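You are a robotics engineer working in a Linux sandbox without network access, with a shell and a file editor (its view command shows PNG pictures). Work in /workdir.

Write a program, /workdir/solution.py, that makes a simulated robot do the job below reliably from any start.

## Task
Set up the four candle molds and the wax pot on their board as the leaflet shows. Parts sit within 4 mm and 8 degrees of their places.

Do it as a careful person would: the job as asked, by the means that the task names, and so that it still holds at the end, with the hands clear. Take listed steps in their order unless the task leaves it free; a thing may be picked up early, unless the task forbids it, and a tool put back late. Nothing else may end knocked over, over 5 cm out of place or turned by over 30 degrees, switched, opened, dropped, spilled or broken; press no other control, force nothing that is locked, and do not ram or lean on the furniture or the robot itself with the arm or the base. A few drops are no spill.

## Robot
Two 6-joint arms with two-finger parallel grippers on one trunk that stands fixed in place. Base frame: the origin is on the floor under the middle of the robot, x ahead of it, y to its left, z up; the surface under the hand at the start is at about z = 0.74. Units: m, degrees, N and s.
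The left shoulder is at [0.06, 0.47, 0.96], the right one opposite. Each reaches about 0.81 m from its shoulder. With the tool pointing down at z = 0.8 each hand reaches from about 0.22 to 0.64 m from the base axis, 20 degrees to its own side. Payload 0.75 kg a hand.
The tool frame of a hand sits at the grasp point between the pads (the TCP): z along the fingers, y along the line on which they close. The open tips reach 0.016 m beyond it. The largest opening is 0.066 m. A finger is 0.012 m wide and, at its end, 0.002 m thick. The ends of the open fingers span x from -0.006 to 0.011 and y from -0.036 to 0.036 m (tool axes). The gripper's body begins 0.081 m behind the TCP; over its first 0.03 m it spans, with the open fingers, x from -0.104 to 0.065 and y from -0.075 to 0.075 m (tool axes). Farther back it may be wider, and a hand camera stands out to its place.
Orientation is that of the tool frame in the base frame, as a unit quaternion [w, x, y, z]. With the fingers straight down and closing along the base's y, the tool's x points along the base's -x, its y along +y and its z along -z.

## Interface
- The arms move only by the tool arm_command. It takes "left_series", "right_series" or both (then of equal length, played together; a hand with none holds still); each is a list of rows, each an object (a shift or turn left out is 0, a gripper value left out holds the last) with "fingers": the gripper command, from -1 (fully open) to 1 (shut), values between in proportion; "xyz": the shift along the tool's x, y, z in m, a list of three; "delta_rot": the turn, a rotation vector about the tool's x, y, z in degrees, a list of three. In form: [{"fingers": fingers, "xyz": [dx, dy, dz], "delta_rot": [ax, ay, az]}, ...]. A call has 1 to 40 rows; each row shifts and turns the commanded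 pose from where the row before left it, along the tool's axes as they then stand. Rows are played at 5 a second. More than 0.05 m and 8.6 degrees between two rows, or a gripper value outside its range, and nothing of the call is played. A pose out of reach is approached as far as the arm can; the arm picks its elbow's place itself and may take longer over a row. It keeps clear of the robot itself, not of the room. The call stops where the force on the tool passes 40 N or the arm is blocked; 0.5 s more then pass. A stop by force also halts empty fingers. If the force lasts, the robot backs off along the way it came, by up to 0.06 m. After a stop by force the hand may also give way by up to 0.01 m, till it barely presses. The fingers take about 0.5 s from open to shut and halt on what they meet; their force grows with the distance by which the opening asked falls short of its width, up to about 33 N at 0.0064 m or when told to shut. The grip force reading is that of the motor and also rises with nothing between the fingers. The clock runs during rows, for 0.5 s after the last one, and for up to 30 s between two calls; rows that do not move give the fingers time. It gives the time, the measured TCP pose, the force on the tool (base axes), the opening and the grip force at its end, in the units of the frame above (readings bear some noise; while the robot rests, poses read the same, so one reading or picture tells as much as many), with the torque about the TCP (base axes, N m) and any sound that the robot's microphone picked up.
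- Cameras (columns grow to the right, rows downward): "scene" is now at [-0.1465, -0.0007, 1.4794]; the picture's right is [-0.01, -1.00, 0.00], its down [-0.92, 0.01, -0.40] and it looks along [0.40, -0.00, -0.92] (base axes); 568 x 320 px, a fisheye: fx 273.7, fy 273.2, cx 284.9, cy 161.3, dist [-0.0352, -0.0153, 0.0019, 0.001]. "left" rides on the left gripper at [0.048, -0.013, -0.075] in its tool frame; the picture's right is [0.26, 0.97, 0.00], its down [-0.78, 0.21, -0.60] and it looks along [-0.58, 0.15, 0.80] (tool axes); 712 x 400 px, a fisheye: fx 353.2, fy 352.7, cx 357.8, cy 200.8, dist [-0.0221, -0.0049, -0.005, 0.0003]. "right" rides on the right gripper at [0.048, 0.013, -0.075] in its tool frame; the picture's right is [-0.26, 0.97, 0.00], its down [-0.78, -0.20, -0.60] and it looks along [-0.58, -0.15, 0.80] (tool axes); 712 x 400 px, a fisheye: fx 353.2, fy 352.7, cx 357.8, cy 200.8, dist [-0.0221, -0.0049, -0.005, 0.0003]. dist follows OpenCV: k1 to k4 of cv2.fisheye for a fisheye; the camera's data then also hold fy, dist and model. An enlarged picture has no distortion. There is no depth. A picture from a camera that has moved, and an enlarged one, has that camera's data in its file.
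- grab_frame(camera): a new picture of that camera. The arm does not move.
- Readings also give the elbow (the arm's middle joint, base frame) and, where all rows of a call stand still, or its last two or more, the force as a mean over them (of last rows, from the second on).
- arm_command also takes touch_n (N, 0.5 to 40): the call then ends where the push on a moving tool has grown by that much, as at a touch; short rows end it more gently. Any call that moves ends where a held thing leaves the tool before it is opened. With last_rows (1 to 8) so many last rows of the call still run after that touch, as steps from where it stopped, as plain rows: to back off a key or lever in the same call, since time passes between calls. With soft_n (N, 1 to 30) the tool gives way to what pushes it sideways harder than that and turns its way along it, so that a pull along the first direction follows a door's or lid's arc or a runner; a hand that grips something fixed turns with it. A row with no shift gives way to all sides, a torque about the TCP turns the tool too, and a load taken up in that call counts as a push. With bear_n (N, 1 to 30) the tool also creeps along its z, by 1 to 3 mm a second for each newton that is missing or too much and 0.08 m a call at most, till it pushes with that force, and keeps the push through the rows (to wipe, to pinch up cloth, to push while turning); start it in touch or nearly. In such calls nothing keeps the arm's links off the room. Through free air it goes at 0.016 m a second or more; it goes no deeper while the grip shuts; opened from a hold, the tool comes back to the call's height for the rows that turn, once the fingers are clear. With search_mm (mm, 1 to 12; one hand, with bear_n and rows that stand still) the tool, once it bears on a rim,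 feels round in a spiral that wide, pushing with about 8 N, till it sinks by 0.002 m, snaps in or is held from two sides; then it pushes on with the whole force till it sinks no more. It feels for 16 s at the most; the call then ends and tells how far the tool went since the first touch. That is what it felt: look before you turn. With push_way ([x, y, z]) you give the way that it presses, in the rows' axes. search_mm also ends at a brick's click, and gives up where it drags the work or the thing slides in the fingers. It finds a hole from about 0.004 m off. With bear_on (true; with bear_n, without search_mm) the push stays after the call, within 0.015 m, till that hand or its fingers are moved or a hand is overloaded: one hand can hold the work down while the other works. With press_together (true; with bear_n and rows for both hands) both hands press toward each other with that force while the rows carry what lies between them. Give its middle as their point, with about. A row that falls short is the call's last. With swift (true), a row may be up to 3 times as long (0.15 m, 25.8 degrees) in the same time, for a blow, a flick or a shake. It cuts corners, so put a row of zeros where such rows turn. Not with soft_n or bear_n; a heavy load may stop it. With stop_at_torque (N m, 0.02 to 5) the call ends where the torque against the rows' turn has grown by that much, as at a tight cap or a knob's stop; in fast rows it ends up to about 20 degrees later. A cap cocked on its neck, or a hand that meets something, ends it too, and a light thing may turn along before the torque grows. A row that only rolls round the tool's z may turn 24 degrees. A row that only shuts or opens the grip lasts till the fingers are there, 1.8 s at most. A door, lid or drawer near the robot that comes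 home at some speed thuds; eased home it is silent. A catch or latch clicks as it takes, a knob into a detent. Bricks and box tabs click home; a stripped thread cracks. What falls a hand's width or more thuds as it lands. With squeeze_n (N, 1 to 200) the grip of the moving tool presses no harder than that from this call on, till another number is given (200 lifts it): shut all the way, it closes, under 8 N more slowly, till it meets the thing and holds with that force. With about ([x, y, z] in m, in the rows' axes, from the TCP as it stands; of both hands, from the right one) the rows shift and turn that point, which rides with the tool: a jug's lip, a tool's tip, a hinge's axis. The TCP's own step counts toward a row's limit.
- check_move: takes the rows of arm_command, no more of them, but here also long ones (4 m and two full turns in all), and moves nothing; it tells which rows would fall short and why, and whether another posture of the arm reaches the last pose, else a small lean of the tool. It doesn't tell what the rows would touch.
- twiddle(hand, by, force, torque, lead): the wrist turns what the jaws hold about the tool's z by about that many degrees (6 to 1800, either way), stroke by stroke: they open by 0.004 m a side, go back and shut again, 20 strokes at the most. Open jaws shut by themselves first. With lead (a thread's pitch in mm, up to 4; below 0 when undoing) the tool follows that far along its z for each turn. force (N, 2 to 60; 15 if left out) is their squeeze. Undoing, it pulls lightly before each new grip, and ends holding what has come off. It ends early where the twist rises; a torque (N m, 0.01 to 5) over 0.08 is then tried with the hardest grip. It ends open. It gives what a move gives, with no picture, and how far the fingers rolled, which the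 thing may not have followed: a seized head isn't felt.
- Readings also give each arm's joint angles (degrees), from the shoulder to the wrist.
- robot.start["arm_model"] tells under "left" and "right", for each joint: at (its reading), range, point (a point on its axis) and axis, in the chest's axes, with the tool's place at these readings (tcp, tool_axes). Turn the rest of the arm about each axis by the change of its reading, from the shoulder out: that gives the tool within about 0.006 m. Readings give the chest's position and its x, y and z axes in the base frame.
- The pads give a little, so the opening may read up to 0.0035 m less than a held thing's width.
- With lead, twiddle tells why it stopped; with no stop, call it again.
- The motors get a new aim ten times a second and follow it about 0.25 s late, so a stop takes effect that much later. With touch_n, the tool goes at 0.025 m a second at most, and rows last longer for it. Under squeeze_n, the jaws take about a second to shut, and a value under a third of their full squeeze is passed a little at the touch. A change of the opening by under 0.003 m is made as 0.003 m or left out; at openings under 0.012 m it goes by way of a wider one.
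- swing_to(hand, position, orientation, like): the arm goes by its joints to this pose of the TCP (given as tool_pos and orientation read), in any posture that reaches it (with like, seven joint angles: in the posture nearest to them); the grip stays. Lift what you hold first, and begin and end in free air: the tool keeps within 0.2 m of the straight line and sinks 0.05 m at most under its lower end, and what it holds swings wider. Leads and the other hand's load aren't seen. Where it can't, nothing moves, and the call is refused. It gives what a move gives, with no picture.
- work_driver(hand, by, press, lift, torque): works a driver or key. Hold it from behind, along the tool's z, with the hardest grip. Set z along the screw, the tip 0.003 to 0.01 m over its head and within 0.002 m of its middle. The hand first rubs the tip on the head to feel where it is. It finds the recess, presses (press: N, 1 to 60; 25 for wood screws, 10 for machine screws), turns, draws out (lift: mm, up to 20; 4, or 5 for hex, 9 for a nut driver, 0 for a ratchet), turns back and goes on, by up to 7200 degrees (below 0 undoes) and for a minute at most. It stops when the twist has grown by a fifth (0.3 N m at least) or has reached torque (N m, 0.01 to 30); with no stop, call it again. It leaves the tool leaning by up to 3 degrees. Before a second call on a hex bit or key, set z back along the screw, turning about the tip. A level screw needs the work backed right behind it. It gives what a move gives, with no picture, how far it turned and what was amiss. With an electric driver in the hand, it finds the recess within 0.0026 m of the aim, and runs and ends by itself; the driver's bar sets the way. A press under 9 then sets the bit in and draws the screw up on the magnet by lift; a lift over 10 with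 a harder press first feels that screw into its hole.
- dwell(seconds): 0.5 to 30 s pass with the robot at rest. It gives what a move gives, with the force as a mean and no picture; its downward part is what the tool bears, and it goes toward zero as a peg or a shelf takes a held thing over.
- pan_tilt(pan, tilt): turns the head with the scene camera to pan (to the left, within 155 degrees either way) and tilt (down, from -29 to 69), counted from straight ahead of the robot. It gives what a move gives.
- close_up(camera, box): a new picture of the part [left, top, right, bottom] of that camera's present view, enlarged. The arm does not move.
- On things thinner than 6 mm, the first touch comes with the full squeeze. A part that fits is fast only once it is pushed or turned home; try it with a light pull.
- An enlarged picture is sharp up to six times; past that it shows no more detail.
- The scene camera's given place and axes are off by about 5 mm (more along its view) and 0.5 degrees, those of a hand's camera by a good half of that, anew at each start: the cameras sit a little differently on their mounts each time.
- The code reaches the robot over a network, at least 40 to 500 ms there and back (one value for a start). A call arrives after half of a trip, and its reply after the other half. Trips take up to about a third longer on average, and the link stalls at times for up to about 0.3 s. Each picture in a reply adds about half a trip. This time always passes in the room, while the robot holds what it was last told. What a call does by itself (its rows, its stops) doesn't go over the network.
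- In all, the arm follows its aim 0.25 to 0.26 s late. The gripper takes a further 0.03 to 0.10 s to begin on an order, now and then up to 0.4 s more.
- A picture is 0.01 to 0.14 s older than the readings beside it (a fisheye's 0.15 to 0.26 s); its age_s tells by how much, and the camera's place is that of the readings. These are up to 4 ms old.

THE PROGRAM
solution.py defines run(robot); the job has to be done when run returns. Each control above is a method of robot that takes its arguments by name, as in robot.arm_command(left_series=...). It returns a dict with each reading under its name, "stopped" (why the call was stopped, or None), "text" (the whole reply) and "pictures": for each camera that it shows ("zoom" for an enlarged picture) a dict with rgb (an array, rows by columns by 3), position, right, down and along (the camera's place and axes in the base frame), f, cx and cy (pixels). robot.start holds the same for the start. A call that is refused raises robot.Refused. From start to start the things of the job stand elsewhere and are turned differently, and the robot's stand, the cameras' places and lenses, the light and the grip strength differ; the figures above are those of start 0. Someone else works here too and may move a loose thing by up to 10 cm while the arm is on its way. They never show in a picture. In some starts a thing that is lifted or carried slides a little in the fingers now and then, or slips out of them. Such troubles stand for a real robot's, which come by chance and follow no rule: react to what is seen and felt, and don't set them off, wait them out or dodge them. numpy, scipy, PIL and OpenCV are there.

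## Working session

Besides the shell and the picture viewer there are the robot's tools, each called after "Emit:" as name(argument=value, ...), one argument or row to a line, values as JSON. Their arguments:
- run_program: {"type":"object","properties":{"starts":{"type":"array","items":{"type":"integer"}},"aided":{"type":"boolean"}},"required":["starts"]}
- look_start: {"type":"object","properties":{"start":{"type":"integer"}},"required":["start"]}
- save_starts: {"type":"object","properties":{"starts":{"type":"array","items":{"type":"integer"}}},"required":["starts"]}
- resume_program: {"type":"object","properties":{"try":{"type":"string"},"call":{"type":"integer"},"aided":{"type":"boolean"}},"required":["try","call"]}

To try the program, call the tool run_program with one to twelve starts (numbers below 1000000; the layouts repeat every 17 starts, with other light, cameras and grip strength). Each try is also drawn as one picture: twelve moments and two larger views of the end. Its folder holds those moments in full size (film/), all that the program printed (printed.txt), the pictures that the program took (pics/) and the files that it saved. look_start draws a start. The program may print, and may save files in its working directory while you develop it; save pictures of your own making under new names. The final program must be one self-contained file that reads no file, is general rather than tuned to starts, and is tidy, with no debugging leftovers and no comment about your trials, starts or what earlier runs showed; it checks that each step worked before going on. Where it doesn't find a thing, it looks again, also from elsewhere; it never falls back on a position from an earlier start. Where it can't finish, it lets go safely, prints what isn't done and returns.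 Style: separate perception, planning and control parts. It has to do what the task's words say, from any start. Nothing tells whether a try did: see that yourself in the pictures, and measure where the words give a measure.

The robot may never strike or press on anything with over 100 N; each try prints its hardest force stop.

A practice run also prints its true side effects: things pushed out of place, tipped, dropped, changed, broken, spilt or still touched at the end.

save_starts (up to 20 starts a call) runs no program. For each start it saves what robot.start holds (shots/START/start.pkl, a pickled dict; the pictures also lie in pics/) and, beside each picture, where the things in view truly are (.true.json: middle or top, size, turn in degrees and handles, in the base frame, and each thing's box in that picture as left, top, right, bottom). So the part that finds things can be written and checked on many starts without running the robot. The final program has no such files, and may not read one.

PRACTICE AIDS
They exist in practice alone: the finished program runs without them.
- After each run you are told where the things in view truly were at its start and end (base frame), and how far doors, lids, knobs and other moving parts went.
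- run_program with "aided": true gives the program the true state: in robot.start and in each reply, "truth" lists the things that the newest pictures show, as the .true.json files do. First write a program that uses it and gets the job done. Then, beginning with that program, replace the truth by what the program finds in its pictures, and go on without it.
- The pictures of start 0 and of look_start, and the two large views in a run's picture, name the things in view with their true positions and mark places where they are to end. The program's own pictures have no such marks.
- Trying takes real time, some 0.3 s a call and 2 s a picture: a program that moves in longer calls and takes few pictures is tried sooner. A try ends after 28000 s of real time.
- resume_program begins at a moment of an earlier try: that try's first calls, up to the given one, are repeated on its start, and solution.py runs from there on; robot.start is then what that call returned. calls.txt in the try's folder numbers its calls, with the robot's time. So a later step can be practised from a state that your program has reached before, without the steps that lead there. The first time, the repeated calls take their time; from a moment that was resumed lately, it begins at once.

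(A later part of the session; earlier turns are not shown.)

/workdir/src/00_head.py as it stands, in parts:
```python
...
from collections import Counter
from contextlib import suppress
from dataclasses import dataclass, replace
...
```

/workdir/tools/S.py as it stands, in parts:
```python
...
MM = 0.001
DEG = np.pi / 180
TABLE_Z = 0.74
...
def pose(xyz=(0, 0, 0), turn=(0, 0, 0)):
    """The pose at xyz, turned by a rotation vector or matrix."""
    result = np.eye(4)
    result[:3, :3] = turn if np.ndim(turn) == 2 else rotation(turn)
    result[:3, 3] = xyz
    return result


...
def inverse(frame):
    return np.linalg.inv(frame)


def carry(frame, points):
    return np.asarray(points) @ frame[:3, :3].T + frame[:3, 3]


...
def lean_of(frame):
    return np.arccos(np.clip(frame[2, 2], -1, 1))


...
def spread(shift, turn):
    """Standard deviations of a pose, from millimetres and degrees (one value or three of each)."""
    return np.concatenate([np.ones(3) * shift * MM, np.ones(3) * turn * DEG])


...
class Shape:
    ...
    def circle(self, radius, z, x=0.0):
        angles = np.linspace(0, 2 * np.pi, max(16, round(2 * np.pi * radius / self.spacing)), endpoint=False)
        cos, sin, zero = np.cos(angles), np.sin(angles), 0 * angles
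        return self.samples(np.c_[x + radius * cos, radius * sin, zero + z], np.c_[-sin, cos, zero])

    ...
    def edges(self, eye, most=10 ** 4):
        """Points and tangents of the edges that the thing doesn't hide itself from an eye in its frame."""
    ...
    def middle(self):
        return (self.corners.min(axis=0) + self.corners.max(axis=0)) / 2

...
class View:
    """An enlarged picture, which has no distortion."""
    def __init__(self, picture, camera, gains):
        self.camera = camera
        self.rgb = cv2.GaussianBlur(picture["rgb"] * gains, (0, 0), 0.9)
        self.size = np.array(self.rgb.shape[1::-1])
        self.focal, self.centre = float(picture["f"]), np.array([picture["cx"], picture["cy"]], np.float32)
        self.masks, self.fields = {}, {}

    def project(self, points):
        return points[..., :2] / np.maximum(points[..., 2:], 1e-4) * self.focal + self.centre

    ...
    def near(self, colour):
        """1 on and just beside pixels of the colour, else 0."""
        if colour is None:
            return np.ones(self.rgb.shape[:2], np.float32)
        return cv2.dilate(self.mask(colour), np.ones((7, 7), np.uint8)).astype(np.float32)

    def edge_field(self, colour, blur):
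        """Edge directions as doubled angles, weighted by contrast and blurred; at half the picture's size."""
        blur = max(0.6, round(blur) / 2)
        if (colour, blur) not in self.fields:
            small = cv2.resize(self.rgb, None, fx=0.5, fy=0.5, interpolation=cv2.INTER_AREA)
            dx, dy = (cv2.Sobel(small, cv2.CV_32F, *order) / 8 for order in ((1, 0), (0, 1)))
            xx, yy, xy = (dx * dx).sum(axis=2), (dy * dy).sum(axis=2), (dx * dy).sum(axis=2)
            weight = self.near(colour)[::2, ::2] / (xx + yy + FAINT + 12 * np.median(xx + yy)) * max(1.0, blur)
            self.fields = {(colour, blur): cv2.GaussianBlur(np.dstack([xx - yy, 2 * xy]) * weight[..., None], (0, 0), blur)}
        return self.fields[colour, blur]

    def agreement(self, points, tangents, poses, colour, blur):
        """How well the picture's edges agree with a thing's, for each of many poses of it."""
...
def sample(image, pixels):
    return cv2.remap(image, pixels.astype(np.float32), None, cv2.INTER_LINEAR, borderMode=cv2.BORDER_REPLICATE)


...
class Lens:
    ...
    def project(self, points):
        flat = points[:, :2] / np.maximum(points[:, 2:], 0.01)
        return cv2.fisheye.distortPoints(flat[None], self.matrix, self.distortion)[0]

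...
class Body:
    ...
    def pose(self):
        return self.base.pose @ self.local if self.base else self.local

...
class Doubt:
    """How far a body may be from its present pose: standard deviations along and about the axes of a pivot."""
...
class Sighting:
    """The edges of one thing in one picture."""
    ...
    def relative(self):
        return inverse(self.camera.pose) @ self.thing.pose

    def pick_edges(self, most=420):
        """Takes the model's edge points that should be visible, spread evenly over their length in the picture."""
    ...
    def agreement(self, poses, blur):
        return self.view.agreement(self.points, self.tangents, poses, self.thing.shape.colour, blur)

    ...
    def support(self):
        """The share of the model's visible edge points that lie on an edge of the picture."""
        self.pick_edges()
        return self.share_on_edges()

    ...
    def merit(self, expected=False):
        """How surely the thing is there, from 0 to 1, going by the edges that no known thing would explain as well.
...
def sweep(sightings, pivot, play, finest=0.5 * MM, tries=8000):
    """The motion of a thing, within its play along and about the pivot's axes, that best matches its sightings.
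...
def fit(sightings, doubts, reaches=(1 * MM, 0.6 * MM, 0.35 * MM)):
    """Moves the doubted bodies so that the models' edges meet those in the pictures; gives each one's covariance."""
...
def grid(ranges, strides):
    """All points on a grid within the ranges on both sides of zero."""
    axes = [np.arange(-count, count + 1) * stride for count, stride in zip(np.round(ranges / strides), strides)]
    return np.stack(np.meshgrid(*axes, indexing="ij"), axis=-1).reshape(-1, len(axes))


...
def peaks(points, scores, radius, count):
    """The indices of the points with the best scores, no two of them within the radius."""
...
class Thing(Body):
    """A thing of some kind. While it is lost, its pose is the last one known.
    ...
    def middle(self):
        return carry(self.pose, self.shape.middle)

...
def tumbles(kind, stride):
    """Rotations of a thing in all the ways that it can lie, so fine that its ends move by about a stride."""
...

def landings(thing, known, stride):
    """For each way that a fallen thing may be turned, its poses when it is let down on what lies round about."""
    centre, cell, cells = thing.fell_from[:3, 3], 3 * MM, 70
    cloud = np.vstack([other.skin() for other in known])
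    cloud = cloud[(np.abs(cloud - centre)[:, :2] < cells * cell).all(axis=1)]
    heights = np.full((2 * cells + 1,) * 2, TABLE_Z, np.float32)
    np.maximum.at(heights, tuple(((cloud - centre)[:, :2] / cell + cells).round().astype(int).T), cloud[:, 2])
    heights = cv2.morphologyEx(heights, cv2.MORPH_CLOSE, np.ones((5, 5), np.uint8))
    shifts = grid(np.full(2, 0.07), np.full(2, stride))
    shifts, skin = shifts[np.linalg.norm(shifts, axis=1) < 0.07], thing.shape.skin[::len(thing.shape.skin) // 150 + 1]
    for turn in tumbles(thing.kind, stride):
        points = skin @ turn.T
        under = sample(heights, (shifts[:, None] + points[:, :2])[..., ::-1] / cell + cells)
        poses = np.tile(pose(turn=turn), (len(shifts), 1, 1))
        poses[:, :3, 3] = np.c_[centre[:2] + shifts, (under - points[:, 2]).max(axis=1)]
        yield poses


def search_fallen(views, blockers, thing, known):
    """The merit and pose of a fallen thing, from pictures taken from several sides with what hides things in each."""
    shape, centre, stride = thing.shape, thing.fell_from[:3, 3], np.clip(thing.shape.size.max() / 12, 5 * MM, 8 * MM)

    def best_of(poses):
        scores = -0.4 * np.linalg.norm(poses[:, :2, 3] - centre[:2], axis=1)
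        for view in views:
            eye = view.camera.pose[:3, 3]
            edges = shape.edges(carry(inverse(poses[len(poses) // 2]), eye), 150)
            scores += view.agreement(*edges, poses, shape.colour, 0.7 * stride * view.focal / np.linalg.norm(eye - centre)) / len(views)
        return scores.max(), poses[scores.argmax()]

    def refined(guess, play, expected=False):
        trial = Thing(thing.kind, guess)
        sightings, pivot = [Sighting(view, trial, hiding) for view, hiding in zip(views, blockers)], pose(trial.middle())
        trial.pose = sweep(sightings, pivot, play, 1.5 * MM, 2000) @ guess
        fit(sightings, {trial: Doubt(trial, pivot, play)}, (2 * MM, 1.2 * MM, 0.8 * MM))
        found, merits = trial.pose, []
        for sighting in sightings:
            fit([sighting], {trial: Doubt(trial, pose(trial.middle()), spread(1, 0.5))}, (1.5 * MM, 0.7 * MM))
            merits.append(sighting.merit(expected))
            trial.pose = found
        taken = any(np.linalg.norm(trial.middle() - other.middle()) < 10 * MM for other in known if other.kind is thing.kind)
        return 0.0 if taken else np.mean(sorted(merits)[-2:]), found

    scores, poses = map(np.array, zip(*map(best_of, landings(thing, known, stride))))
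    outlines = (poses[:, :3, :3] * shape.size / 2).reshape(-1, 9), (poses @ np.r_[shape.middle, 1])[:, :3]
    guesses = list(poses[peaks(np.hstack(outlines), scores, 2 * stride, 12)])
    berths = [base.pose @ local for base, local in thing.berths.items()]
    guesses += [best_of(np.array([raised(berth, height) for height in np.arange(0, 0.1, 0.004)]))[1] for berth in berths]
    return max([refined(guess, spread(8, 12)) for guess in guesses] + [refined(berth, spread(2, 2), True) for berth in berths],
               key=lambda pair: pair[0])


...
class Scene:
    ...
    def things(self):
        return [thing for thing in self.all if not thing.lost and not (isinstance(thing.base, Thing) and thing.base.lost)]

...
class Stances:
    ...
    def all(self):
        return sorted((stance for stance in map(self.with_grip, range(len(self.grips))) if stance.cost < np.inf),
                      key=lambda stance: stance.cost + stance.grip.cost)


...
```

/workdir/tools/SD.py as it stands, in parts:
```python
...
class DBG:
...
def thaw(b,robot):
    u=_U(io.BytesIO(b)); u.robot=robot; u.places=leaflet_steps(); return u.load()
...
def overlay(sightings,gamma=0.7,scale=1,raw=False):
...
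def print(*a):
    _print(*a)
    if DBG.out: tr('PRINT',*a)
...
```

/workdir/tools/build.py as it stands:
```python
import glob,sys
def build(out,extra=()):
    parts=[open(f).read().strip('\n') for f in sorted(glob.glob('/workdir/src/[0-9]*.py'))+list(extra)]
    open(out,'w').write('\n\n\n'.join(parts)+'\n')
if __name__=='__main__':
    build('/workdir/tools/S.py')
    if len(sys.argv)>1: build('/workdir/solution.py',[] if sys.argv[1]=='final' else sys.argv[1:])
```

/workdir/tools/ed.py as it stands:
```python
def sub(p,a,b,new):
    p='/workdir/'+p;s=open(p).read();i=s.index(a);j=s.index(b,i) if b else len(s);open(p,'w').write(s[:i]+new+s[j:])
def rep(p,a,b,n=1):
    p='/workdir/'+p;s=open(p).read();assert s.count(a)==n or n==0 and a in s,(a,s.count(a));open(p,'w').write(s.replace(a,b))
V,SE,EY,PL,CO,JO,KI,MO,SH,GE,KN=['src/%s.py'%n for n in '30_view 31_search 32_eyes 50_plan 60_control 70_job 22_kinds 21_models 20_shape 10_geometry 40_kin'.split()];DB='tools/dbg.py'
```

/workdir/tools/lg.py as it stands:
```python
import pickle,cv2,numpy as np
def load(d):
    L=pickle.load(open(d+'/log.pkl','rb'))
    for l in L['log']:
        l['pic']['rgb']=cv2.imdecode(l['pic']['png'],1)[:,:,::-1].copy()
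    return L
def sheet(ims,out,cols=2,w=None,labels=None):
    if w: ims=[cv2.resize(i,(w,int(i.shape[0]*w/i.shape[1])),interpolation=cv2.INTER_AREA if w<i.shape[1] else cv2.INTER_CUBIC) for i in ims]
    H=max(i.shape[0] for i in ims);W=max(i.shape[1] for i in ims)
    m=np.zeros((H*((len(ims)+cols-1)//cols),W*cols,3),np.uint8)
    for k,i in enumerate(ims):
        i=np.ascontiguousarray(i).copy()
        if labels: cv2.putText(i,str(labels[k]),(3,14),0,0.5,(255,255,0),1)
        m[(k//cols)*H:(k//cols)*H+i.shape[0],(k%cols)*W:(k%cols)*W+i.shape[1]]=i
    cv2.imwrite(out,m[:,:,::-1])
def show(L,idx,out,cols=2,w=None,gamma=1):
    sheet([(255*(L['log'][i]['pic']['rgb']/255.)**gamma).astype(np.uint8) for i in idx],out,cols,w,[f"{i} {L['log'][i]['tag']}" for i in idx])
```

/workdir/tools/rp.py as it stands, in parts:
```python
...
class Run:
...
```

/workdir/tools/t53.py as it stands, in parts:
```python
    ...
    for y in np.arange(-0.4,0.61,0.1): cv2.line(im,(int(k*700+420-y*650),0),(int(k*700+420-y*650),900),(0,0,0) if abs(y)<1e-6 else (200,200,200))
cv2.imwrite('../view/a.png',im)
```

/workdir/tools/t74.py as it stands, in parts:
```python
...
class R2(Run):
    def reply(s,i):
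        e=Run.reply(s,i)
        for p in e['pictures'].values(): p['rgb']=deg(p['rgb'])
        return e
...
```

View /workdir/runs/045_start173/film.png

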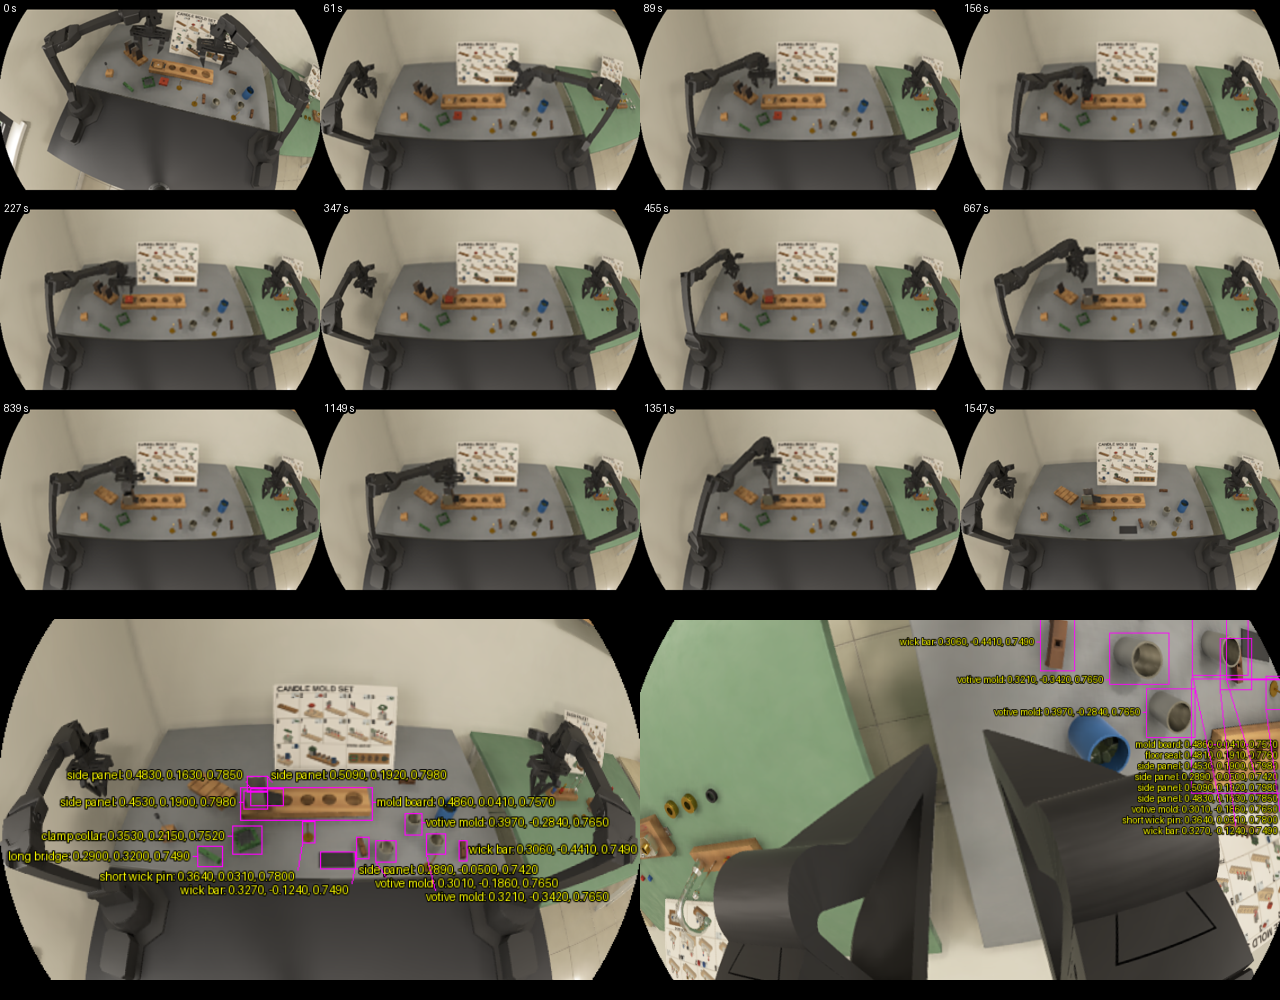

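```bash
cd /workdir/runs; for d in 02[5-9]* 03* 04*; do [ -f $d/trace.txt ] && grep -n "left the tool\|isn't in the hand\|slid far" $d/trace.txt | grep PRINT | while IFS=: read n rest; do p=$(head -$n $d/trace.txt | grep -E " fill " | tail -1 | awk '{print $4,$5,$6}'); s=$(head -$n $d/trace.txt | grep -E " (take|insert|hand_over|set_down|pass_gate) " | tail -1 | awk '{print $3}'); f=$(tail -n +$n $d/trace.txt | grep -m1 FALLEN | cut -c13-110); echo "$d | $p | $s | $(echo $rest | cut -c1-70) | $f"; done; done 2>/dev/null | cut -c1-240
```

```text
027_start38 | wide panel (-150.0 | take | 114 300.4 PRINT Setback: stopped in row 9 (left hand): the held thing  | 
027_start40 | floor seal (-150.0 | insert | 45 139.5 PRINT Setback: stopped in row 25 (left hand): the held thing  | 
027_start49 | bridge (-150.0 0.0 | pass_gate | 227 484.5 PRINT Setback: the bridge has slid far in the fingers. | 
029_start38 | votive mold (74.0 | take | 454 1177.0 PRINT Setback: stopped in row 10 (right hand): the held thi | FALLEN votive mold 0.81 moved (0.5 -47.5 -42.6) lean 0 ERR (1.2 -0.3 0.5) yaw 0.0 tilt 0.1/0 10.9s
032_start34 | bridge (-150.0 0.0 | take | 321 1009.6 PRINT Setback: the bridge has slid far in the fingers. | FALLEN long wick pin 0.69 moved (1.4 10.0 -95.9) lean 6 ERR (0.1 -2.3 -0.5) yaw 0.0 tilt 6.5/7 11.
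032_start68 | short wick pin | pass_gate | 265 923.6 PRINT Setback: the short wick pin has slid far in the finger | 
036_start110 | wide panel (-150.0 | take | 96 253.7 PRINT Setback: stopped in row 6 (left hand): the held thing l | FALLEN wide panel 0.77 moved (-3.2 -1.0 -30.8) lean 3 ERR (-0.4 -0.0 -0.4) yaw -0.2 tilt 2.8/3 45.
036_start110 | short wick pin | insert | 342 797.8 PRINT Setback: stopped in row 5 (right hand): the held thing | FALLEN short wick pin 0.81 moved (39.6 -26.2 -86.5) lean 102  14.4s
042_start116 | votive mold (74.0 | take | 451 908.1 PRINT Setback: stopped in row 5 (right hand): the held thing | FALLEN votive mold 0.77 moved (-1.3 4.4 -27.2) lean 0 ERR (0.6 6.7 1.9) yaw 0.0 tilt 0.2/0 13.8s
042_start118 | wide panel (-150.0 | take | 70 202.9 PRINT Setback: stopped in row 6 (left hand): the held thing l | FALLEN wide panel 0.73 moved (-0.4 -0.0 -31.8) lean 0 ERR (-0.1 -1.2 -0.8) yaw -0.4 tilt 0.2/0 34.
042_start118 | collar (-150.0 0.0 | take | 222 551.2 PRINT Setback: stopped in row 7 (left hand): the held thing  | FALLEN collar 0.70 moved (-0.9 1.3 -33.9) lean 0 ERR (-0.7 -0.5 -0.8) yaw -0.3 tilt 0.4/0 20.9s
042_start121 | votive mold (74.0 | take | 256 566.1 PRINT Setback: stopped in row 9 (right hand): the held thing | FALLEN votive mold 0.80 moved (-7.5 -2.2 -34.5) lean 0 ERR (0.3 -1.5 0.8) yaw 0.0 tilt 0.1/0 12.6s
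042_start125 | votive mold (6.0 | take | 307 652.5 PRINT Setback: stopped in row 6 (right hand): the held thing | FALLEN votive mold 0.81 moved (-4.7 3.5 -36.7) lean 0 ERR (2.3 -1.6 0.7) yaw 0.0 tilt 0.2/0 13.3s
045_start139 | wick bar (74.0 | take | 236 703.5 PRINT Setback: the wick bar has slid far in the fingers. | FALLEN wick bar 0.80 moved (-0.9 -0.1 -49.1) lean 0 ERR (0.5 -0.3 0.4) yaw -0.0 tilt 0.2/0 78.0s
045_start173 | wide panel (-150.0 | take | 93 336.8 PRINT Setback: stopped in row 9 (left hand): the held thing l | FALLEN wide panel 0.67 moved (-1.2 6.7 -29.3) lean 30 ERR (-0.4 -2.1 0.8) yaw 0.8 tilt 29.9/30 31.
```

```bash
cd /workdir/runs/045_start173; ls ov | awk -F_ '$1>=170 && $1<=245' | tr '\n' ' '; python3 -c "
import cv2,numpy as np
a=cv2.imread('ov/0178_fallen.jpg');b=cv2.imread('ov/0206_fallen.jpg');print(a.shape,b.shape)
w=1500
a=cv2.resize(a,(w,a.shape[0]*w//a.shape[1]));b=cv2.resize(b,(w,b.shape[0]*w//b.shape[1]))
cv2.imwrite('/workdir/view/a.png',np.vstack([a,b]))"
```

```text
0178_fallen.jpg 0181_find_part.jpg 0196_find_part.jpg 0206_fallen.jpg 0208_survey.jpg 0209_survey.jpg 0212_scan.jpg 0214_scan.jpg 0216_scan.jpg 0219_scan.jpg 0222_scan.jpg 0225_find_part.jpg 0231_check_load.jpg 0234_watch.jpg 0236_watch.jpg 0243_watch.jpg (712, 2136, 3) (712, 2136, 3)
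```

View /workdir/view/a.png

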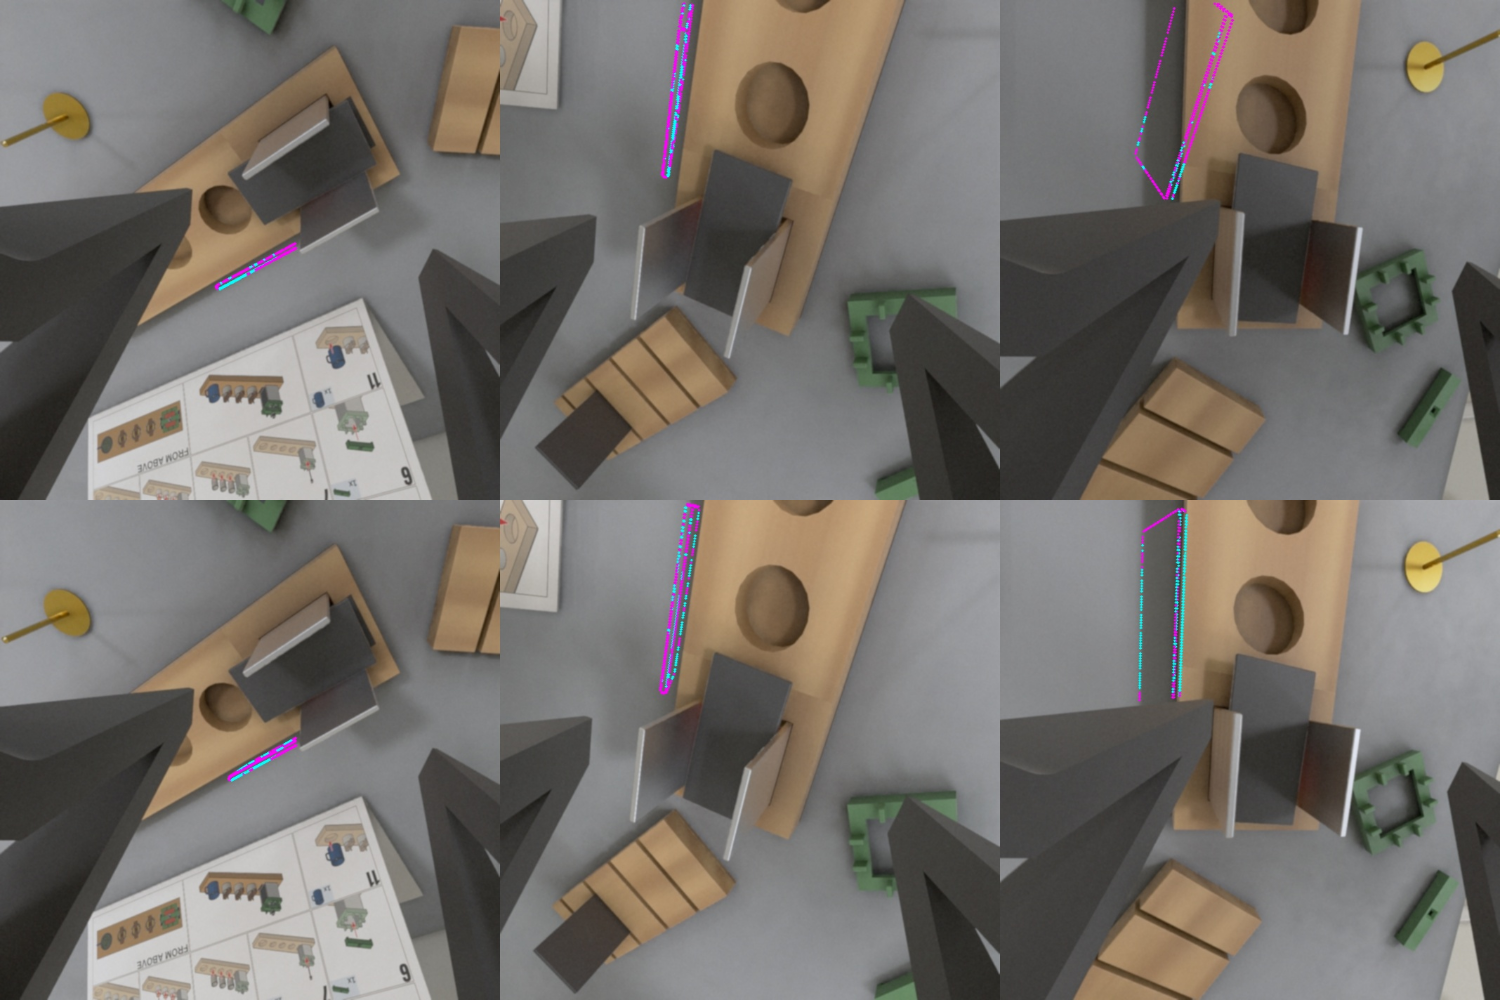

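```bash
cd /workdir/tools; grep -l "fallen" *.py; cat rp.py; f=$(grep -l "_fallen.pkl" t*.py | tail -1); echo $f; cat $f; ls ../runs/*/snap/*_fallen.pkl | awk -F/ '{print $3"/"$5}' | tr '\n' ' '
```

```text
S.py
SD.py
dbg.py
e1.py
e2.py
t65.py
t74.py
import sys,glob,pickle,json,os,types
sys.path.insert(0,'/workdir/tools')
import build;build.build('/workdir/tools/SD.py',['/workdir/tools/dbg.py'])
from SD import *
import SD
from lg import sheet
class Run:
    Refused=RuntimeError
    def __init__(s,name):
        s.d=glob.glob('/workdir/runs/%s*'%name)[0];s.log=pickle.load(open(s.d+'/calls.pkl','rb'))
        s.pics=sorted(glob.glob(s.d+'/pics/*_zoom.png'));s.zi={};k=0
        for i,(n,a,e) in enumerate(s.log):
            if n=='close_up': s.zi[i]=k;k+=1
        s.i=0
    def reply(s,i):
        n,a,e=s.log[i];e=dict(e);e['pictures']={c:dict(p) for c,p in e['pictures'].items()}
        for c,p in e['pictures'].items():
            p['rgb']=(cv2.imdecode(p['png'],1) if p.get('png') is not None else cv2.imread(s.pics[s.zi[i]] if c=='zoom' else s.d+'/pics/000_%s.png'%c))[:,:,::-1].copy()
        return e
    def __getattr__(s,name):
        if name.startswith('_') or name=='start': raise AttributeError(name)
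        def f(**a):
            assert s.log[s.i][0]==name,(s.i,s.log[s.i][0],name);s.i+=1;return s.reply(s.i-1)
        return f
    def state(s,n):
        f=glob.glob(s.d+'/snap/%04d_*.pkl'%n);f=[x for x in f if 'fill' not in x][0]
        J,a,k=thaw(open(f,'rb').read(),s);s.i=n-1;DBG.job=J;DBG.n=n-1;DBG.out=sys.stdout;DBG.snap=False
        for c,l in J.eyes.lenses.items():
            if not hasattr(l,'gains'): l.gains=Lens({'f':1,'fy':1,'cx':0,'cy':0,'dist':[0]*4,'rgb':cv2.imread(s.d+'/pics/000_%s.png'%c)[:,:,::-1]}).gains
        for m,_,e in s.log[:n]:
            if e.get('truth'):
                DBG.last=e['truth'];true_board()
        return J,os.path.basename(f)[5:-4],a,k
    def redo(s,n):
        J,name,a,k=s.state(n);os.chdir('/workdir/tools')
        try: getattr(J.eyes,name)(*a,**k)
        except Trouble as e: print('   trouble',e)
        return J
t65.py
from rp import *
from builtins import print
import time
for f in sorted(sum((glob.glob('/workdir/runs/%s*/snap/*_fallen.pkl'%p) for p in sys.argv[1].split(',')),[])):
    name=f.split('/')[3];n=int(os.path.basename(f)[:4])
    if sys.argv[2:] and str(n) not in sys.argv[2:]: continue
    R=Run(name);J,part,cams=thaw(open(f,'rb').read(),R);DBG.job=J
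    if part.kind is BRIDGE and not sys.argv[2:]: continue
    for m,_,e in R.log[:n]:
        if e.get('truth'): DBG.last=e['truth'];true_board()
    idx=[i for i in range(n) if R.log[i][0]=='close_up'][-len(cams):]
    views=[View(R.reply(i)['pictures']['zoom'],c) for i,(c,b) in zip(idx,cams)];t=time.time()
    allr=[]
    def mx(a,**k):
        if isinstance(a,list) and a and isinstance(a[0],tuple) and 'key' in k: allr.extend(a)
        return max(a,**k)
    SD.max=lambda *a,**k: mx(a[0],**k) if len(a)==1 else max(*a,**k)
    merit,found=search_fallen(views,[b for c,b in cams],part,J.scene.things());th=Thing(part.kind,found);nb=len(part.berths)
    other=[m for m,p in allr if np.linalg.norm(Thing(part.kind,p).middle()-th.middle())>0.008]
    print(name,n,part.kind.name,'%.2f'%merit,'2nd %.2f'%max(other,default=0),'berths',[round(float(m),2) for m,p in allr[len(allr)-nb:]],'lean %.0f'%(lean_of(found)/DEG),vs_truth(th),'%.0fs'%(time.time()-t),flush=True)
029_start38/0466_fallen.pkl 029_start40/0241_fallen.pkl 029_start40/0252_fallen.pkl 032_start17/0060_fallen.pkl 032_start17/0074_fallen.pkl 032_start17/0118_fallen.pkl 032_start17/0200_fallen.pkl 032_start17/0310_fallen.pkl 032_start17/0356_fallen.pkl 032_start17/0423_fallen.pkl 032_start34/0061_fallen.pkl 032_start34/0088_fallen.pkl 032_start34/0218_fallen.pkl 032_start34/0281_fallen.pkl 032_start34/0309_fallen.pkl 032_start34/0407_fallen.pkl 032_start34/0519_fallen.pkl 032_start68/0061_fallen.pkl 032_start68/0088_fallen.pkl 032_start68/0172_fallen.pkl 032_start68/0219_fallen.pkl 032_start68/0245_fallen.pkl 036_start110/0107_fallen.pkl 036_start110/0354_fallen.pkl 042_start116/0463_fallen.pkl 042_start118/0081_fallen.pkl 042_start118/0234_fallen.pkl 042_start121/0268_fallen.pkl 042_start125/0319_fallen.pkl 044_start154/0061_fallen.pkl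 044_start171/0063_fallen.pkl 044_start171/0090_fallen.pkl 045_start136/0220_fallen.pkl 045_start136/0250_fallen.pkl 045_start136/0360_fallen.pkl 045_start136/0399_fallen.pkl 045_start139/0212_fallen.pkl 045_start139/0228_fallen.pkl 045_start139/0276_fallen.pkl 045_start139/0381_fallen.pkl 045_start139/0404_fallen.pkl 045_start155/0060_fallen.pkl 045_start155/0102_fallen.pkl 045_start155/0176_fallen.pkl 045_start155/0264_fallen.pkl 045_start155/0316_fallen.pkl 045_start155/0388_fallen.pkl 045_start173/0060_fallen.pkl 045_start173/0086_fallen.pkl 045_start173/0105_fallen.pkl 045_start173/0178_fallen.pkl 045_start173/0206_fallen.pkl 
```

```bash
cd /workdir/tools; export OMP_NUM_THREADS=1 OPENBLAS_NUM_THREADS=1; cp -r ../src ../src_bak_1600; python3 - <<'E'
from ed import *
sub(SE,'def landings(','def search_fallen','''def landings(thing, known, stride):
    """For each way that a fallen thing may be turned, its poses on what lies round about, also down between thin walls."""
    centre, cell, cells = thing.fell_from[:3, 3], 3 * MM, 70
    cloud = np.vstack([other.skin() for other in known])
    cloud = cloud[(np.abs(cloud - centre)[:, :2] < cells * cell).all(axis=1)]
    tops = np.full((2 * cells + 1,) * 2, TABLE_Z, np.float32)
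    np.maximum.at(tops, tuple(((cloud - centre)[:, :2] / cell + cells).round().astype(int).T), cloud[:, 2])
    tops = cv2.morphologyEx(tops, cv2.MORPH_CLOSE, np.ones((5, 5), np.uint8))
    heights = np.dstack([tops, cv2.morphologyEx(tops, cv2.MORPH_OPEN, np.ones((5, 5), np.uint8))])
    shifts = grid(np.full(2, 0.07), np.full(2, stride))
    shifts, skin = shifts[np.linalg.norm(shifts, axis=1) < 0.07], thing.shape.skin[::len(thing.shape.skin) // 150 + 1]
    for turn in tumbles(thing.kind, stride):
        points = skin @ turn.T
        under = sample(heights, (shifts[:, None] + points[:, :2])[..., ::-1] / cell + cells)
        on_top, between = (np.c_[centre[:2] + shifts, z] for z in (under - points[:, 2:]).max(axis=1).T)
        spots = np.vstack([on_top, between[between[:, 2] < on_top[:, 2] - 2 * stride]])
        poses = np.tile(pose(turn=turn), (len(spots), 1, 1))
        poses[:, :3, 3] = spots
        yield poses


''')
rep('tools/t65.py',"View(R.reply(i)['pictures']['zoom'],c)","View(R.reply(i)['pictures']['zoom'],c,J.eyes.lenses['left' if c.pose[1,3]>0 else 'right'].gains)")
E
(timeout 500 python3 t65.py 045_start173 178 105 > /tmp/a.txt 2>&1 &) ; sleep 3; timeout 500 python3 t65.py 045_start173 206 86; sleep 5; cat /tmp/a.txt
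```

```text
045_start173 86 wide panel 0.68 2nd 0.33 berths [0.0, 0.61] lean 5 ERR (-1.1 -0.6 0.2) yaw -0.1 tilt 5.4/5 41s
045_start173 206 narrow panel 0.44 2nd 0.44 berths [0.09, 0.01] lean 92  39s
045_start173 105 wide panel 0.67 2nd 0.34 berths [0.0, 0.16] lean 30 ERR (-0.4 -2.1 0.8) yaw 0.8 tilt 29.9/30 40s
045_start173 178 narrow panel 0.44 2nd 0.34 berths [0.09, 0.02] lean 63  36s
```

```bash
cd /workdir/tools; export OMP_NUM_THREADS=1 OPENBLAS_NUM_THREADS=1; cat > t80.py <<'E'
from rp import *
from builtins import print
R=Run('045_start173');n=178
J,part,cams=thaw(open(R.d+'/snap/%04d_fallen.pkl'%n,'rb').read(),R);DBG.job=J
idx=[i for i in range(n) if R.log[i][0]=='close_up'][-len(cams):]
views=[View(R.reply(i)['pictures']['zoom'],c,J.eyes.lenses['left'].gains) for i,(c,b) in zip(idx,cams)];blockers=[b for c,b in cams]
B=J.scene.board.pose
P=B@pose((-0.172,0,0.045),(0,0,np.pi/2))@pose(turn=(np.pi/2,0,0))
t=Thing(part.kind,P);print(carry(inverse(B),t.middle()),part.fell_from[:3,3],P[:3,3],part.shape.colour)
ss=[Sighting(v,t,b) for v,b in zip(views,blockers)]
pv=pose(t.middle());t.pose=sweep(ss,pv,spread(8,12),1.5*MM,2000)@t.pose
fit(ss,{t:Doubt(t,pv,spread(8,12))},(2*MM,1.2*MM,.8*MM))
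print(carry(inverse(B),t.middle()),[(round(s.support(),2),round(s.merit(),2),round(s.in_sight,2)) for s in ss])
print([round(float(v.agreement(*part.shape.edges(carry(inverse(t.pose),v.camera.pose[:3,3]),150),t.pose[None],None,0.7*0.008*v.focal/0.2)[0]),2) for v in views])
cv2.imwrite('../view/a.png',cv2.resize(np.hstack([overlay([Sighting(v,t,b)]) for v,b in zip(views,blockers)])[:,:,::-1],None,fx=.6,fy=.6))
best=[]
for poses in landings(part,J.scene.things(),0.008):
    m=(poses@np.r_[part.shape.middle,1])[:,:3];d=np.linalg.norm(m-t.middle(),axis=1)
    if abs(poses[0,2,1])>0.98 and abs(poses[0,:3,2]@t.pose[:3,2])>0.98:
        i=d.argmin();p=poses[i]
        print(d[i],[round(float(v.agreement(*part.shape.edges(carry(inverse(p),v.camera.pose[:3,3]),150),p[None],None,0.7*0.008*v.focal/0.2)[0]),2) for v in views])
E
python3 t80.py
```

```text
[-0.12  0.    0.04] [0.48 0.17 0.86] [0.48 0.22 0.79] None
[-0.12 -0.    0.05] [(0.42, np.float64(0.24), np.float64(0.61)), (0.44, np.float64(0.23), np.float64(0.72)), (0.45, np.float64(0.22), np.float64(0.65))]
[0.43, 0.35, 0.36]
0.007251226457346821 [0.45, 0.37, 0.38]
0.004084334480651106 [0.37, 0.33, 0.37]
0.003968205282737273 [0.39, 0.34, 0.34]
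0.00365153234035015 [0.43, 0.31, 0.35]
0.004339507792710674 [0.39, 0.29, 0.33]
0.00444259194581734 [0.43, 0.3, 0.32]
0.001004730060193634 [0.42, 0.37, 0.34]
0.004691475479700684 [0.42, 0.39, 0.33]
0.0015697204725284614 [0.43, 0.38, 0.36]
0.001956180080943875 [0.41, 0.34, 0.3]
0.0020247450617296055 [0.39, 0.34, 0.33]
0.004536903882477393 [0.43, 0.33, 0.33]
0.003526093610218032 [0.4, 0.31, 0.35]
```

View /workdir/view/a.png

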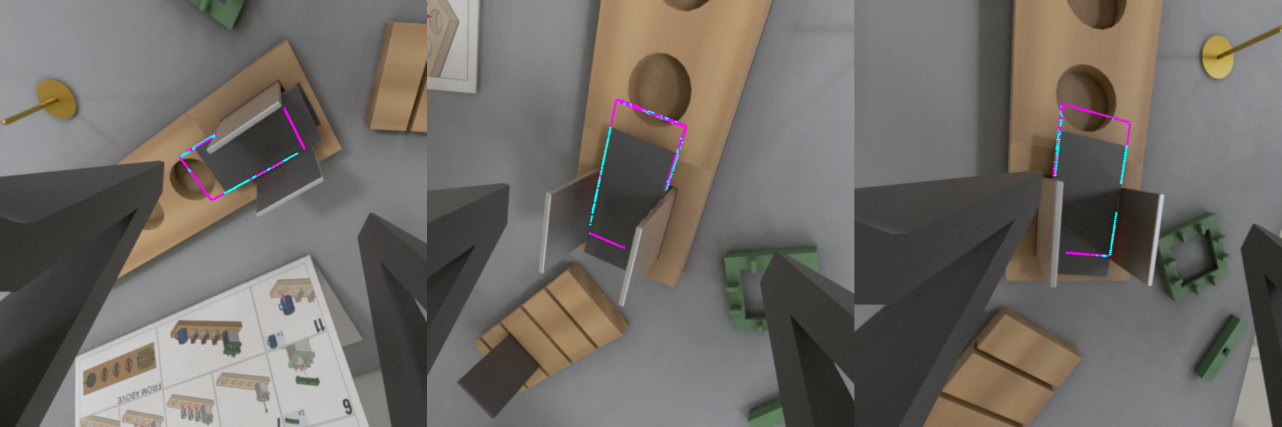

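```bash
cd /workdir/tools; export OMP_NUM_THREADS=1 OPENBLAS_NUM_THREADS=1; sed -i 's/(-0.172,0,0.045)/(-0.190,0,0.045)/' t80.py; python3 t80.py | head -8
```

```text
[-0.14  0.    0.04] [0.48 0.17 0.86] [0.48 0.23 0.79] None
[-0.14 -0.    0.05] [(0.86, np.float64(0.54), np.float64(0.69)), (0.65, np.float64(0.43), np.float64(0.64)), (0.94, np.float64(0.54), np.float64(0.58))]
[0.58, 0.58, 0.59]
0.005417345736944325 [0.53, 0.56, 0.53]
0.0033314244782063802 [0.52, 0.55, 0.56]
0.003256952983055115 [0.6, 0.54, 0.58]
0.004237109746158757 [0.57, 0.57, 0.55]
0.004355876618148527 [0.55, 0.49, 0.53]
```

```bash
cd /workdir/tools; export OMP_NUM_THREADS=1 OPENBLAS_NUM_THREADS=1; python3 - <<'E'
from ed import *
rep(V,"""        self.masks, self.fields = {}, {}
""","""        self.masks, self.fields, self.heeded = {}, {}, np.ones(self.rgb.shape[:2], np.float32)
""")
rep(V,"""    def edge_field(self, colour, blur):""","""    def without(self, things):
        \"\"\"The same view, in which the edges of these things don't count toward an agreement.\"\"\"
        view = copy(self)
        view.fields, view.heeded = {}, self.heeded.copy()
        for thing in things:
            sighting = Sighting(self, thing, things)
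            sighting.pick_edges(5000)
            for x, y in self.project(carry(sighting.relative(), sighting.points)):
                cv2.circle(view.heeded, (round(x), round(y)), 5, 0, cv2.FILLED)
        return view

    def edge_field(self, colour, blur):""")
rep(V,"weight = self.near(colour)[::2, ::2] / (xx","weight = (self.near(colour) * self.heeded)[::2, ::2] / (xx")
rep(SE,"""    def best_of(poses):
        scores = -0.4 * np.linalg.norm(poses[:, :2, 3] - centre[:2], axis=1)
        for view in views:""","""    bare_views = [view.without(hiding) for view, hiding in zip(views, blockers)]

    def best_of(poses):
        scores = -0.4 * np.linalg.norm(poses[:, :2, 3] - centre[:2], axis=1)
        for view in bare_views:""")
rep(SE,"5 * MM, 8 * MM)\n\n    bare_views","5 * MM, 8 * MM)\n    bare_views")
E
cat ../src/00_head.py; sed -i 's/^from contextlib import suppress/from contextlib import suppress\nfrom copy import copy/' ../src/00_head.py
(timeout 500 python3 t65.py 045_start173 178 105 > /tmp/a.txt 2>&1 &) ; sleep 3; timeout 500 python3 t65.py 045_start173 206 86; sleep 5; cat /tmp/a.txt
```

```text
"""Sets up the candle mold set on its board, step by step as its leaflet shows.

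Perception fits edge models of the parts to enlarged camera pictures and learns how far the arms' readings are off.
Planning picks a hand and a grasp that reach and clear both ends of each move, with a hand-over where one arm can't.
Control steers the soft arms by their joint readings and sets the parts down under the eye of the cameras.
Lengths are in metres; a pose is a 4 x 4 matrix; a part's own frame has its origin in the middle of its foot.
"""
import itertools
from collections import Counter
from contextlib import suppress
from dataclasses import dataclass, replace
from functools import cached_property, lru_cache

import cv2
import numpy as np
from scipy.spatial import ConvexHull, KDTree
from scipy.spatial.transform import Rotation

MM = 0.001
DEG = np.pi / 180
TABLE_Z = 0.74
045_start173 86 wide panel 0.68 2nd 0.30 berths [0.0, 0.61] lean 5 ERR (-1.1 -0.6 0.2) yaw -0.1 tilt 5.4/5 41s
045_start173 206 narrow panel 0.44 2nd 0.44 berths [0.09, 0.01] lean 92  42s
045_start173 105 wide panel 0.67 2nd 0.48 berths [0.0, 0.16] lean 30 ERR (-0.4 -2.1 0.7) yaw 0.8 tilt 29.9/30 43s
045_start173 178 narrow panel 0.44 2nd 0.41 berths [0.09, 0.02] lean 63  42s
```

```bash
cd /workdir/tools; export OMP_NUM_THREADS=1 OPENBLAS_NUM_THREADS=1; cat > t81.py <<'E'
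exec(open('t80.py').read().split("best=[]")[0])
bare=[v.without(b) for v,b in zip(views,blockers)]
cv2.imwrite('../view/a.png',cv2.resize(np.hstack([(v.rgb*(0.3+0.7*v.heeded[...,None])).clip(0,255) for v in bare])[:,:,::-1],None,fx=.6,fy=.6))
centre=part.fell_from[:3,3];shape=part.shape;stride=0.008;out=[]
for poses in landings(part,J.scene.things(),0.008):
    sc=-0.4*np.linalg.norm(poses[:,:2,3]-centre[:2],axis=1);per=[]
    for v in bare:
        eye=v.camera.pose[:3,3];per.append(v.agreement(*shape.edges(carry(inverse(poses[len(poses)//2]),eye),150),poses,None,0.7*stride*v.focal/np.linalg.norm(eye-centre)))
    sc+=np.mean(per,axis=0);i=sc.argmax();m=(poses@np.r_[part.shape.middle,1])[:,:3];d=np.linalg.norm(m-t.middle(),axis=1)
    out.append((sc[i],d[i],lean_of(poses[i])/DEG,np.array(per)[:,i],carry(inverse(B),m[i])*1e3))
    if abs(poses[0,2,1])>0.98 and abs(poses[0,:3,2]@t.pose[:3,2])>0.98: j=d.argmin();print('true',round(sc[j],2),d[j],np.array(per)[:,j])
out.sort(key=lambda o:-o[0])
for k,o in enumerate(out):
    if k<8 or o[1]<0.008 and k<300: print(k,'%.2f %.3f %.0f'%o[:3],*o[3:])
E
python3 t81.py | head -30
```

```text
[-0.14  0.    0.04] [0.48 0.17 0.86] [0.48 0.23 0.79] None
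[-0.14 -0.    0.05] [(0.86, np.float64(0.54), np.float64(0.69)), (0.65, np.float64(0.43), np.float64(0.64)), (0.94, np.float64(0.54), np.float64(0.58))]
[0.58, 0.58, 0.59]
true 0.42 0.005417345736944325 [0.46 0.43 0.44]
true 0.41 0.0033314244782063802 [0.4  0.43 0.45]
true 0.45 0.003256952983055115 [0.51 0.41 0.48]
true 0.44 0.004237109746158757 [0.48 0.45 0.45]
true 0.37 0.004355876618148527 [0.44 0.34 0.39]
true 0.38 0.004442818818462096 [0.45 0.33 0.44]
true 0.4 0.0013722012162079955 [0.43 0.46 0.36]
true 0.42 0.003267432205518913 [0.43 0.49 0.39]
true 0.48 0.0036338411008949166 [0.53 0.47 0.49]
true 0.4 0.0014854166195134293 [0.46 0.31 0.45]
true 0.39 0.0014315014241222865 [0.46 0.35 0.4 ]
true 0.39 0.00468371715089885 [0.4  0.47 0.37]
true 0.39 0.0037082155783282494 [0.4  0.46 0.39]
true 0.44 0.0036019210920235525 [0.5  0.44 0.45]
0 0.59 0.089 101 [0.68 0.69 0.46] [-80.02  62.32  31.43]
1 0.58 0.083 28 [0.76 0.77 0.28] [-69.05  26.72  77.29]
2 0.57 0.074 37 [0.66 0.75 0.38] [-79.4   39.47  56.05]
3 0.57 0.080 37 [0.71 0.71 0.33] [-71.94  23.21  78.73]
4 0.56 0.077 46 [0.66 0.75 0.35] [-80.44  47.38  46.62]
5 0.56 0.083 46 [0.73 0.73 0.29] [-72.44  47.11  49.96]
6 0.55 0.074 37 [0.69 0.73 0.31] [-76.35  33.18  60.92]
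7 0.55 0.091 92 [0.57 0.73 0.42] [-79.13  62.23  23.92]
36 0.48 0.004 92 [0.53 0.47 0.49] [-140.59    0.45   42.49]
51 0.46 0.007 92 [0.5  0.44 0.49] [-140.59    0.45   52.99]
58 0.46 0.004 92 [0.5  0.46 0.45] [-140.59    0.45   50.02]
65 0.46 0.006 73 [0.5  0.46 0.44] [-146.51    0.65   47.12]
69 0.45 0.003 83 [0.51 0.41 0.48] [-140.16   -3.56   44.77][ WARN:0@2.784] global loadsave.cpp:1063 imwrite_ Unsupported depth image for selected encoder is fallbacked to CV_8U.
```

View /workdir/view/a.png

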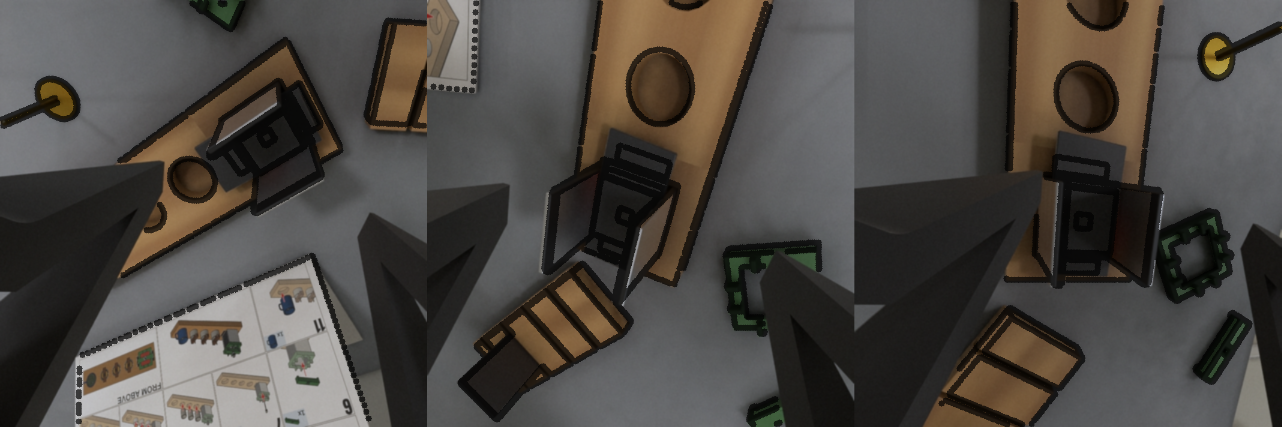

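```bash
cd /workdir/tools; export OMP_NUM_THREADS=1 OPENBLAS_NUM_THREADS=1; cat > t81.py <<'E'
exec(open('t80.py').read().split("best=[]")[0])
bare=[v.without(b) for v,b in zip(views,blockers)] if sys.argv[1]=='m' else views
centre=part.fell_from[:3,3];shape=part.shape;stride=0.008;out={0:[],1:[],2:[]}
for poses in landings(part,J.scene.things(),0.008):
    s0=-0.4*np.linalg.norm(poses[:,:2,3]-centre[:2],axis=1);per=[]
    for v in bare:
        eye=v.camera.pose[:3,3];per.append(v.agreement(*shape.edges(carry(inverse(poses[len(poses)//2]),eye),150),poses,None,0.7*stride*v.focal/np.linalg.norm(eye-centre)))
    for k,sc in enumerate((np.mean(per,axis=0),np.min(per,axis=0),(np.mean(per,axis=0)+np.min(per,axis=0))/2)):
        sc=sc+s0;out[k].append((sc.max(),poses[sc.argmax()]))
for k in out:
    scores,poses=map(np.array,zip(*out[k]));m=(poses @ np.r_[shape.middle, 1])[:, :3]
    o=np.hstack([(poses[:, :3, :3] * shape.size / 2).reshape(-1, 9), m])
    pk=peaks(o,scores,2*stride,40)
    print(sys.argv[1],k,[(r,round(lean_of(poses[i])/DEG)) for r,i in enumerate(pk) if np.linalg.norm(m[i]-t.middle())<0.009][:4])
E
(python3 t81.py m | tail -3 > /tmp/a.txt &); sleep 2; python3 t81.py p | tail -3; sleep 4; cat /tmp/a.txt
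```

```text
p 0 [(36, 92)]
p 1 [(2, 92), (4, 92), (6, 101), (8, 73)]
p 2 [(5, 92), (10, 92), (12, 73), (13, 101)]
m 0 [(19, 92), (26, 92), (35, 73), (38, 73)]
m 1 [(1, 92), (3, 83), (4, 73), (5, 92)]
m 2 [(3, 92), (6, 83), (7, 73), (14, 92)]
```

```bash
cd /workdir/tools; export OMP_NUM_THREADS=1 OPENBLAS_NUM_THREADS=1; cp ../src_bak_1600/30_view.py ../src_bak_1600/00_head.py ../src/; python3 - <<'E'
from ed import *
sub(SE,"    bare_views = ","    def refined(",'''
    def agreement(view, poses):
        eye = view.camera.pose[:3, 3]
        edges = shape.edges(carry(inverse(poses[len(poses) // 2]), eye), 150)
        return view.agreement(*edges, poses, shape.colour, 0.7 * stride * view.focal / np.linalg.norm(eye - centre))

    def best_of(poses):
        """The best score and pose going by all views, and going by the worst one."""
        each = np.array([agreement(view, poses) for view in views]) - 0.4 * np.linalg.norm(poses[:, :2, 3] - centre[:2], axis=1)
        return [(scores.max(), poses[scores.argmax()]) for scores in (each.mean(axis=0), each.min(axis=0))]

''')
sub(SE,"    scores, poses = map(np.array, zip(*map(best_of","    berths = [",'''    guesses = []
    for ranking, count in zip(zip(*map(best_of, landings(thing, known, stride))), (11, 5)):
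        scores, poses = map(np.array, zip(*ranking))
        outlines = (poses[:, :3, :3] * shape.size / 2).reshape(-1, 9), (poses @ np.r_[shape.middle, 1])[:, :3]
        guesses += list(poses[peaks(np.hstack(outlines), scores, 2 * stride, count)])
''')
rep(SE,"np.arange(0, 0.1, 0.004)]))[1] for berth","np.arange(0, 0.1, 0.004)]))[0][1] for berth")
E
(timeout 560 python3 t65.py 045_start173,045_start155 > /tmp/a.txt 2>&1 &) ; sleep 3; timeout 560 python3 t65.py 036,042,045_start136; sleep 5; cat /tmp/a.txt
```

```text
Traceback (most recent call last):
  File "/workdir/tools/t65.py", line 12, in <module>
    views=[View(R.reply(i)['pictures']['zoom'],c,J.eyes.lenses['left' if c.pose[1,3]>0 else 'right'].gains) for i,(c,b) in zip(idx,cams)];t=time.time()
                                                 ^^^^^^^^^^^^^^^^^^^^^^^^^^^^^^^^^^^^^^^^^^^^^^^^^^^^^^^^^
AttributeError: 'Lens' object has no attribute 'gains'
```

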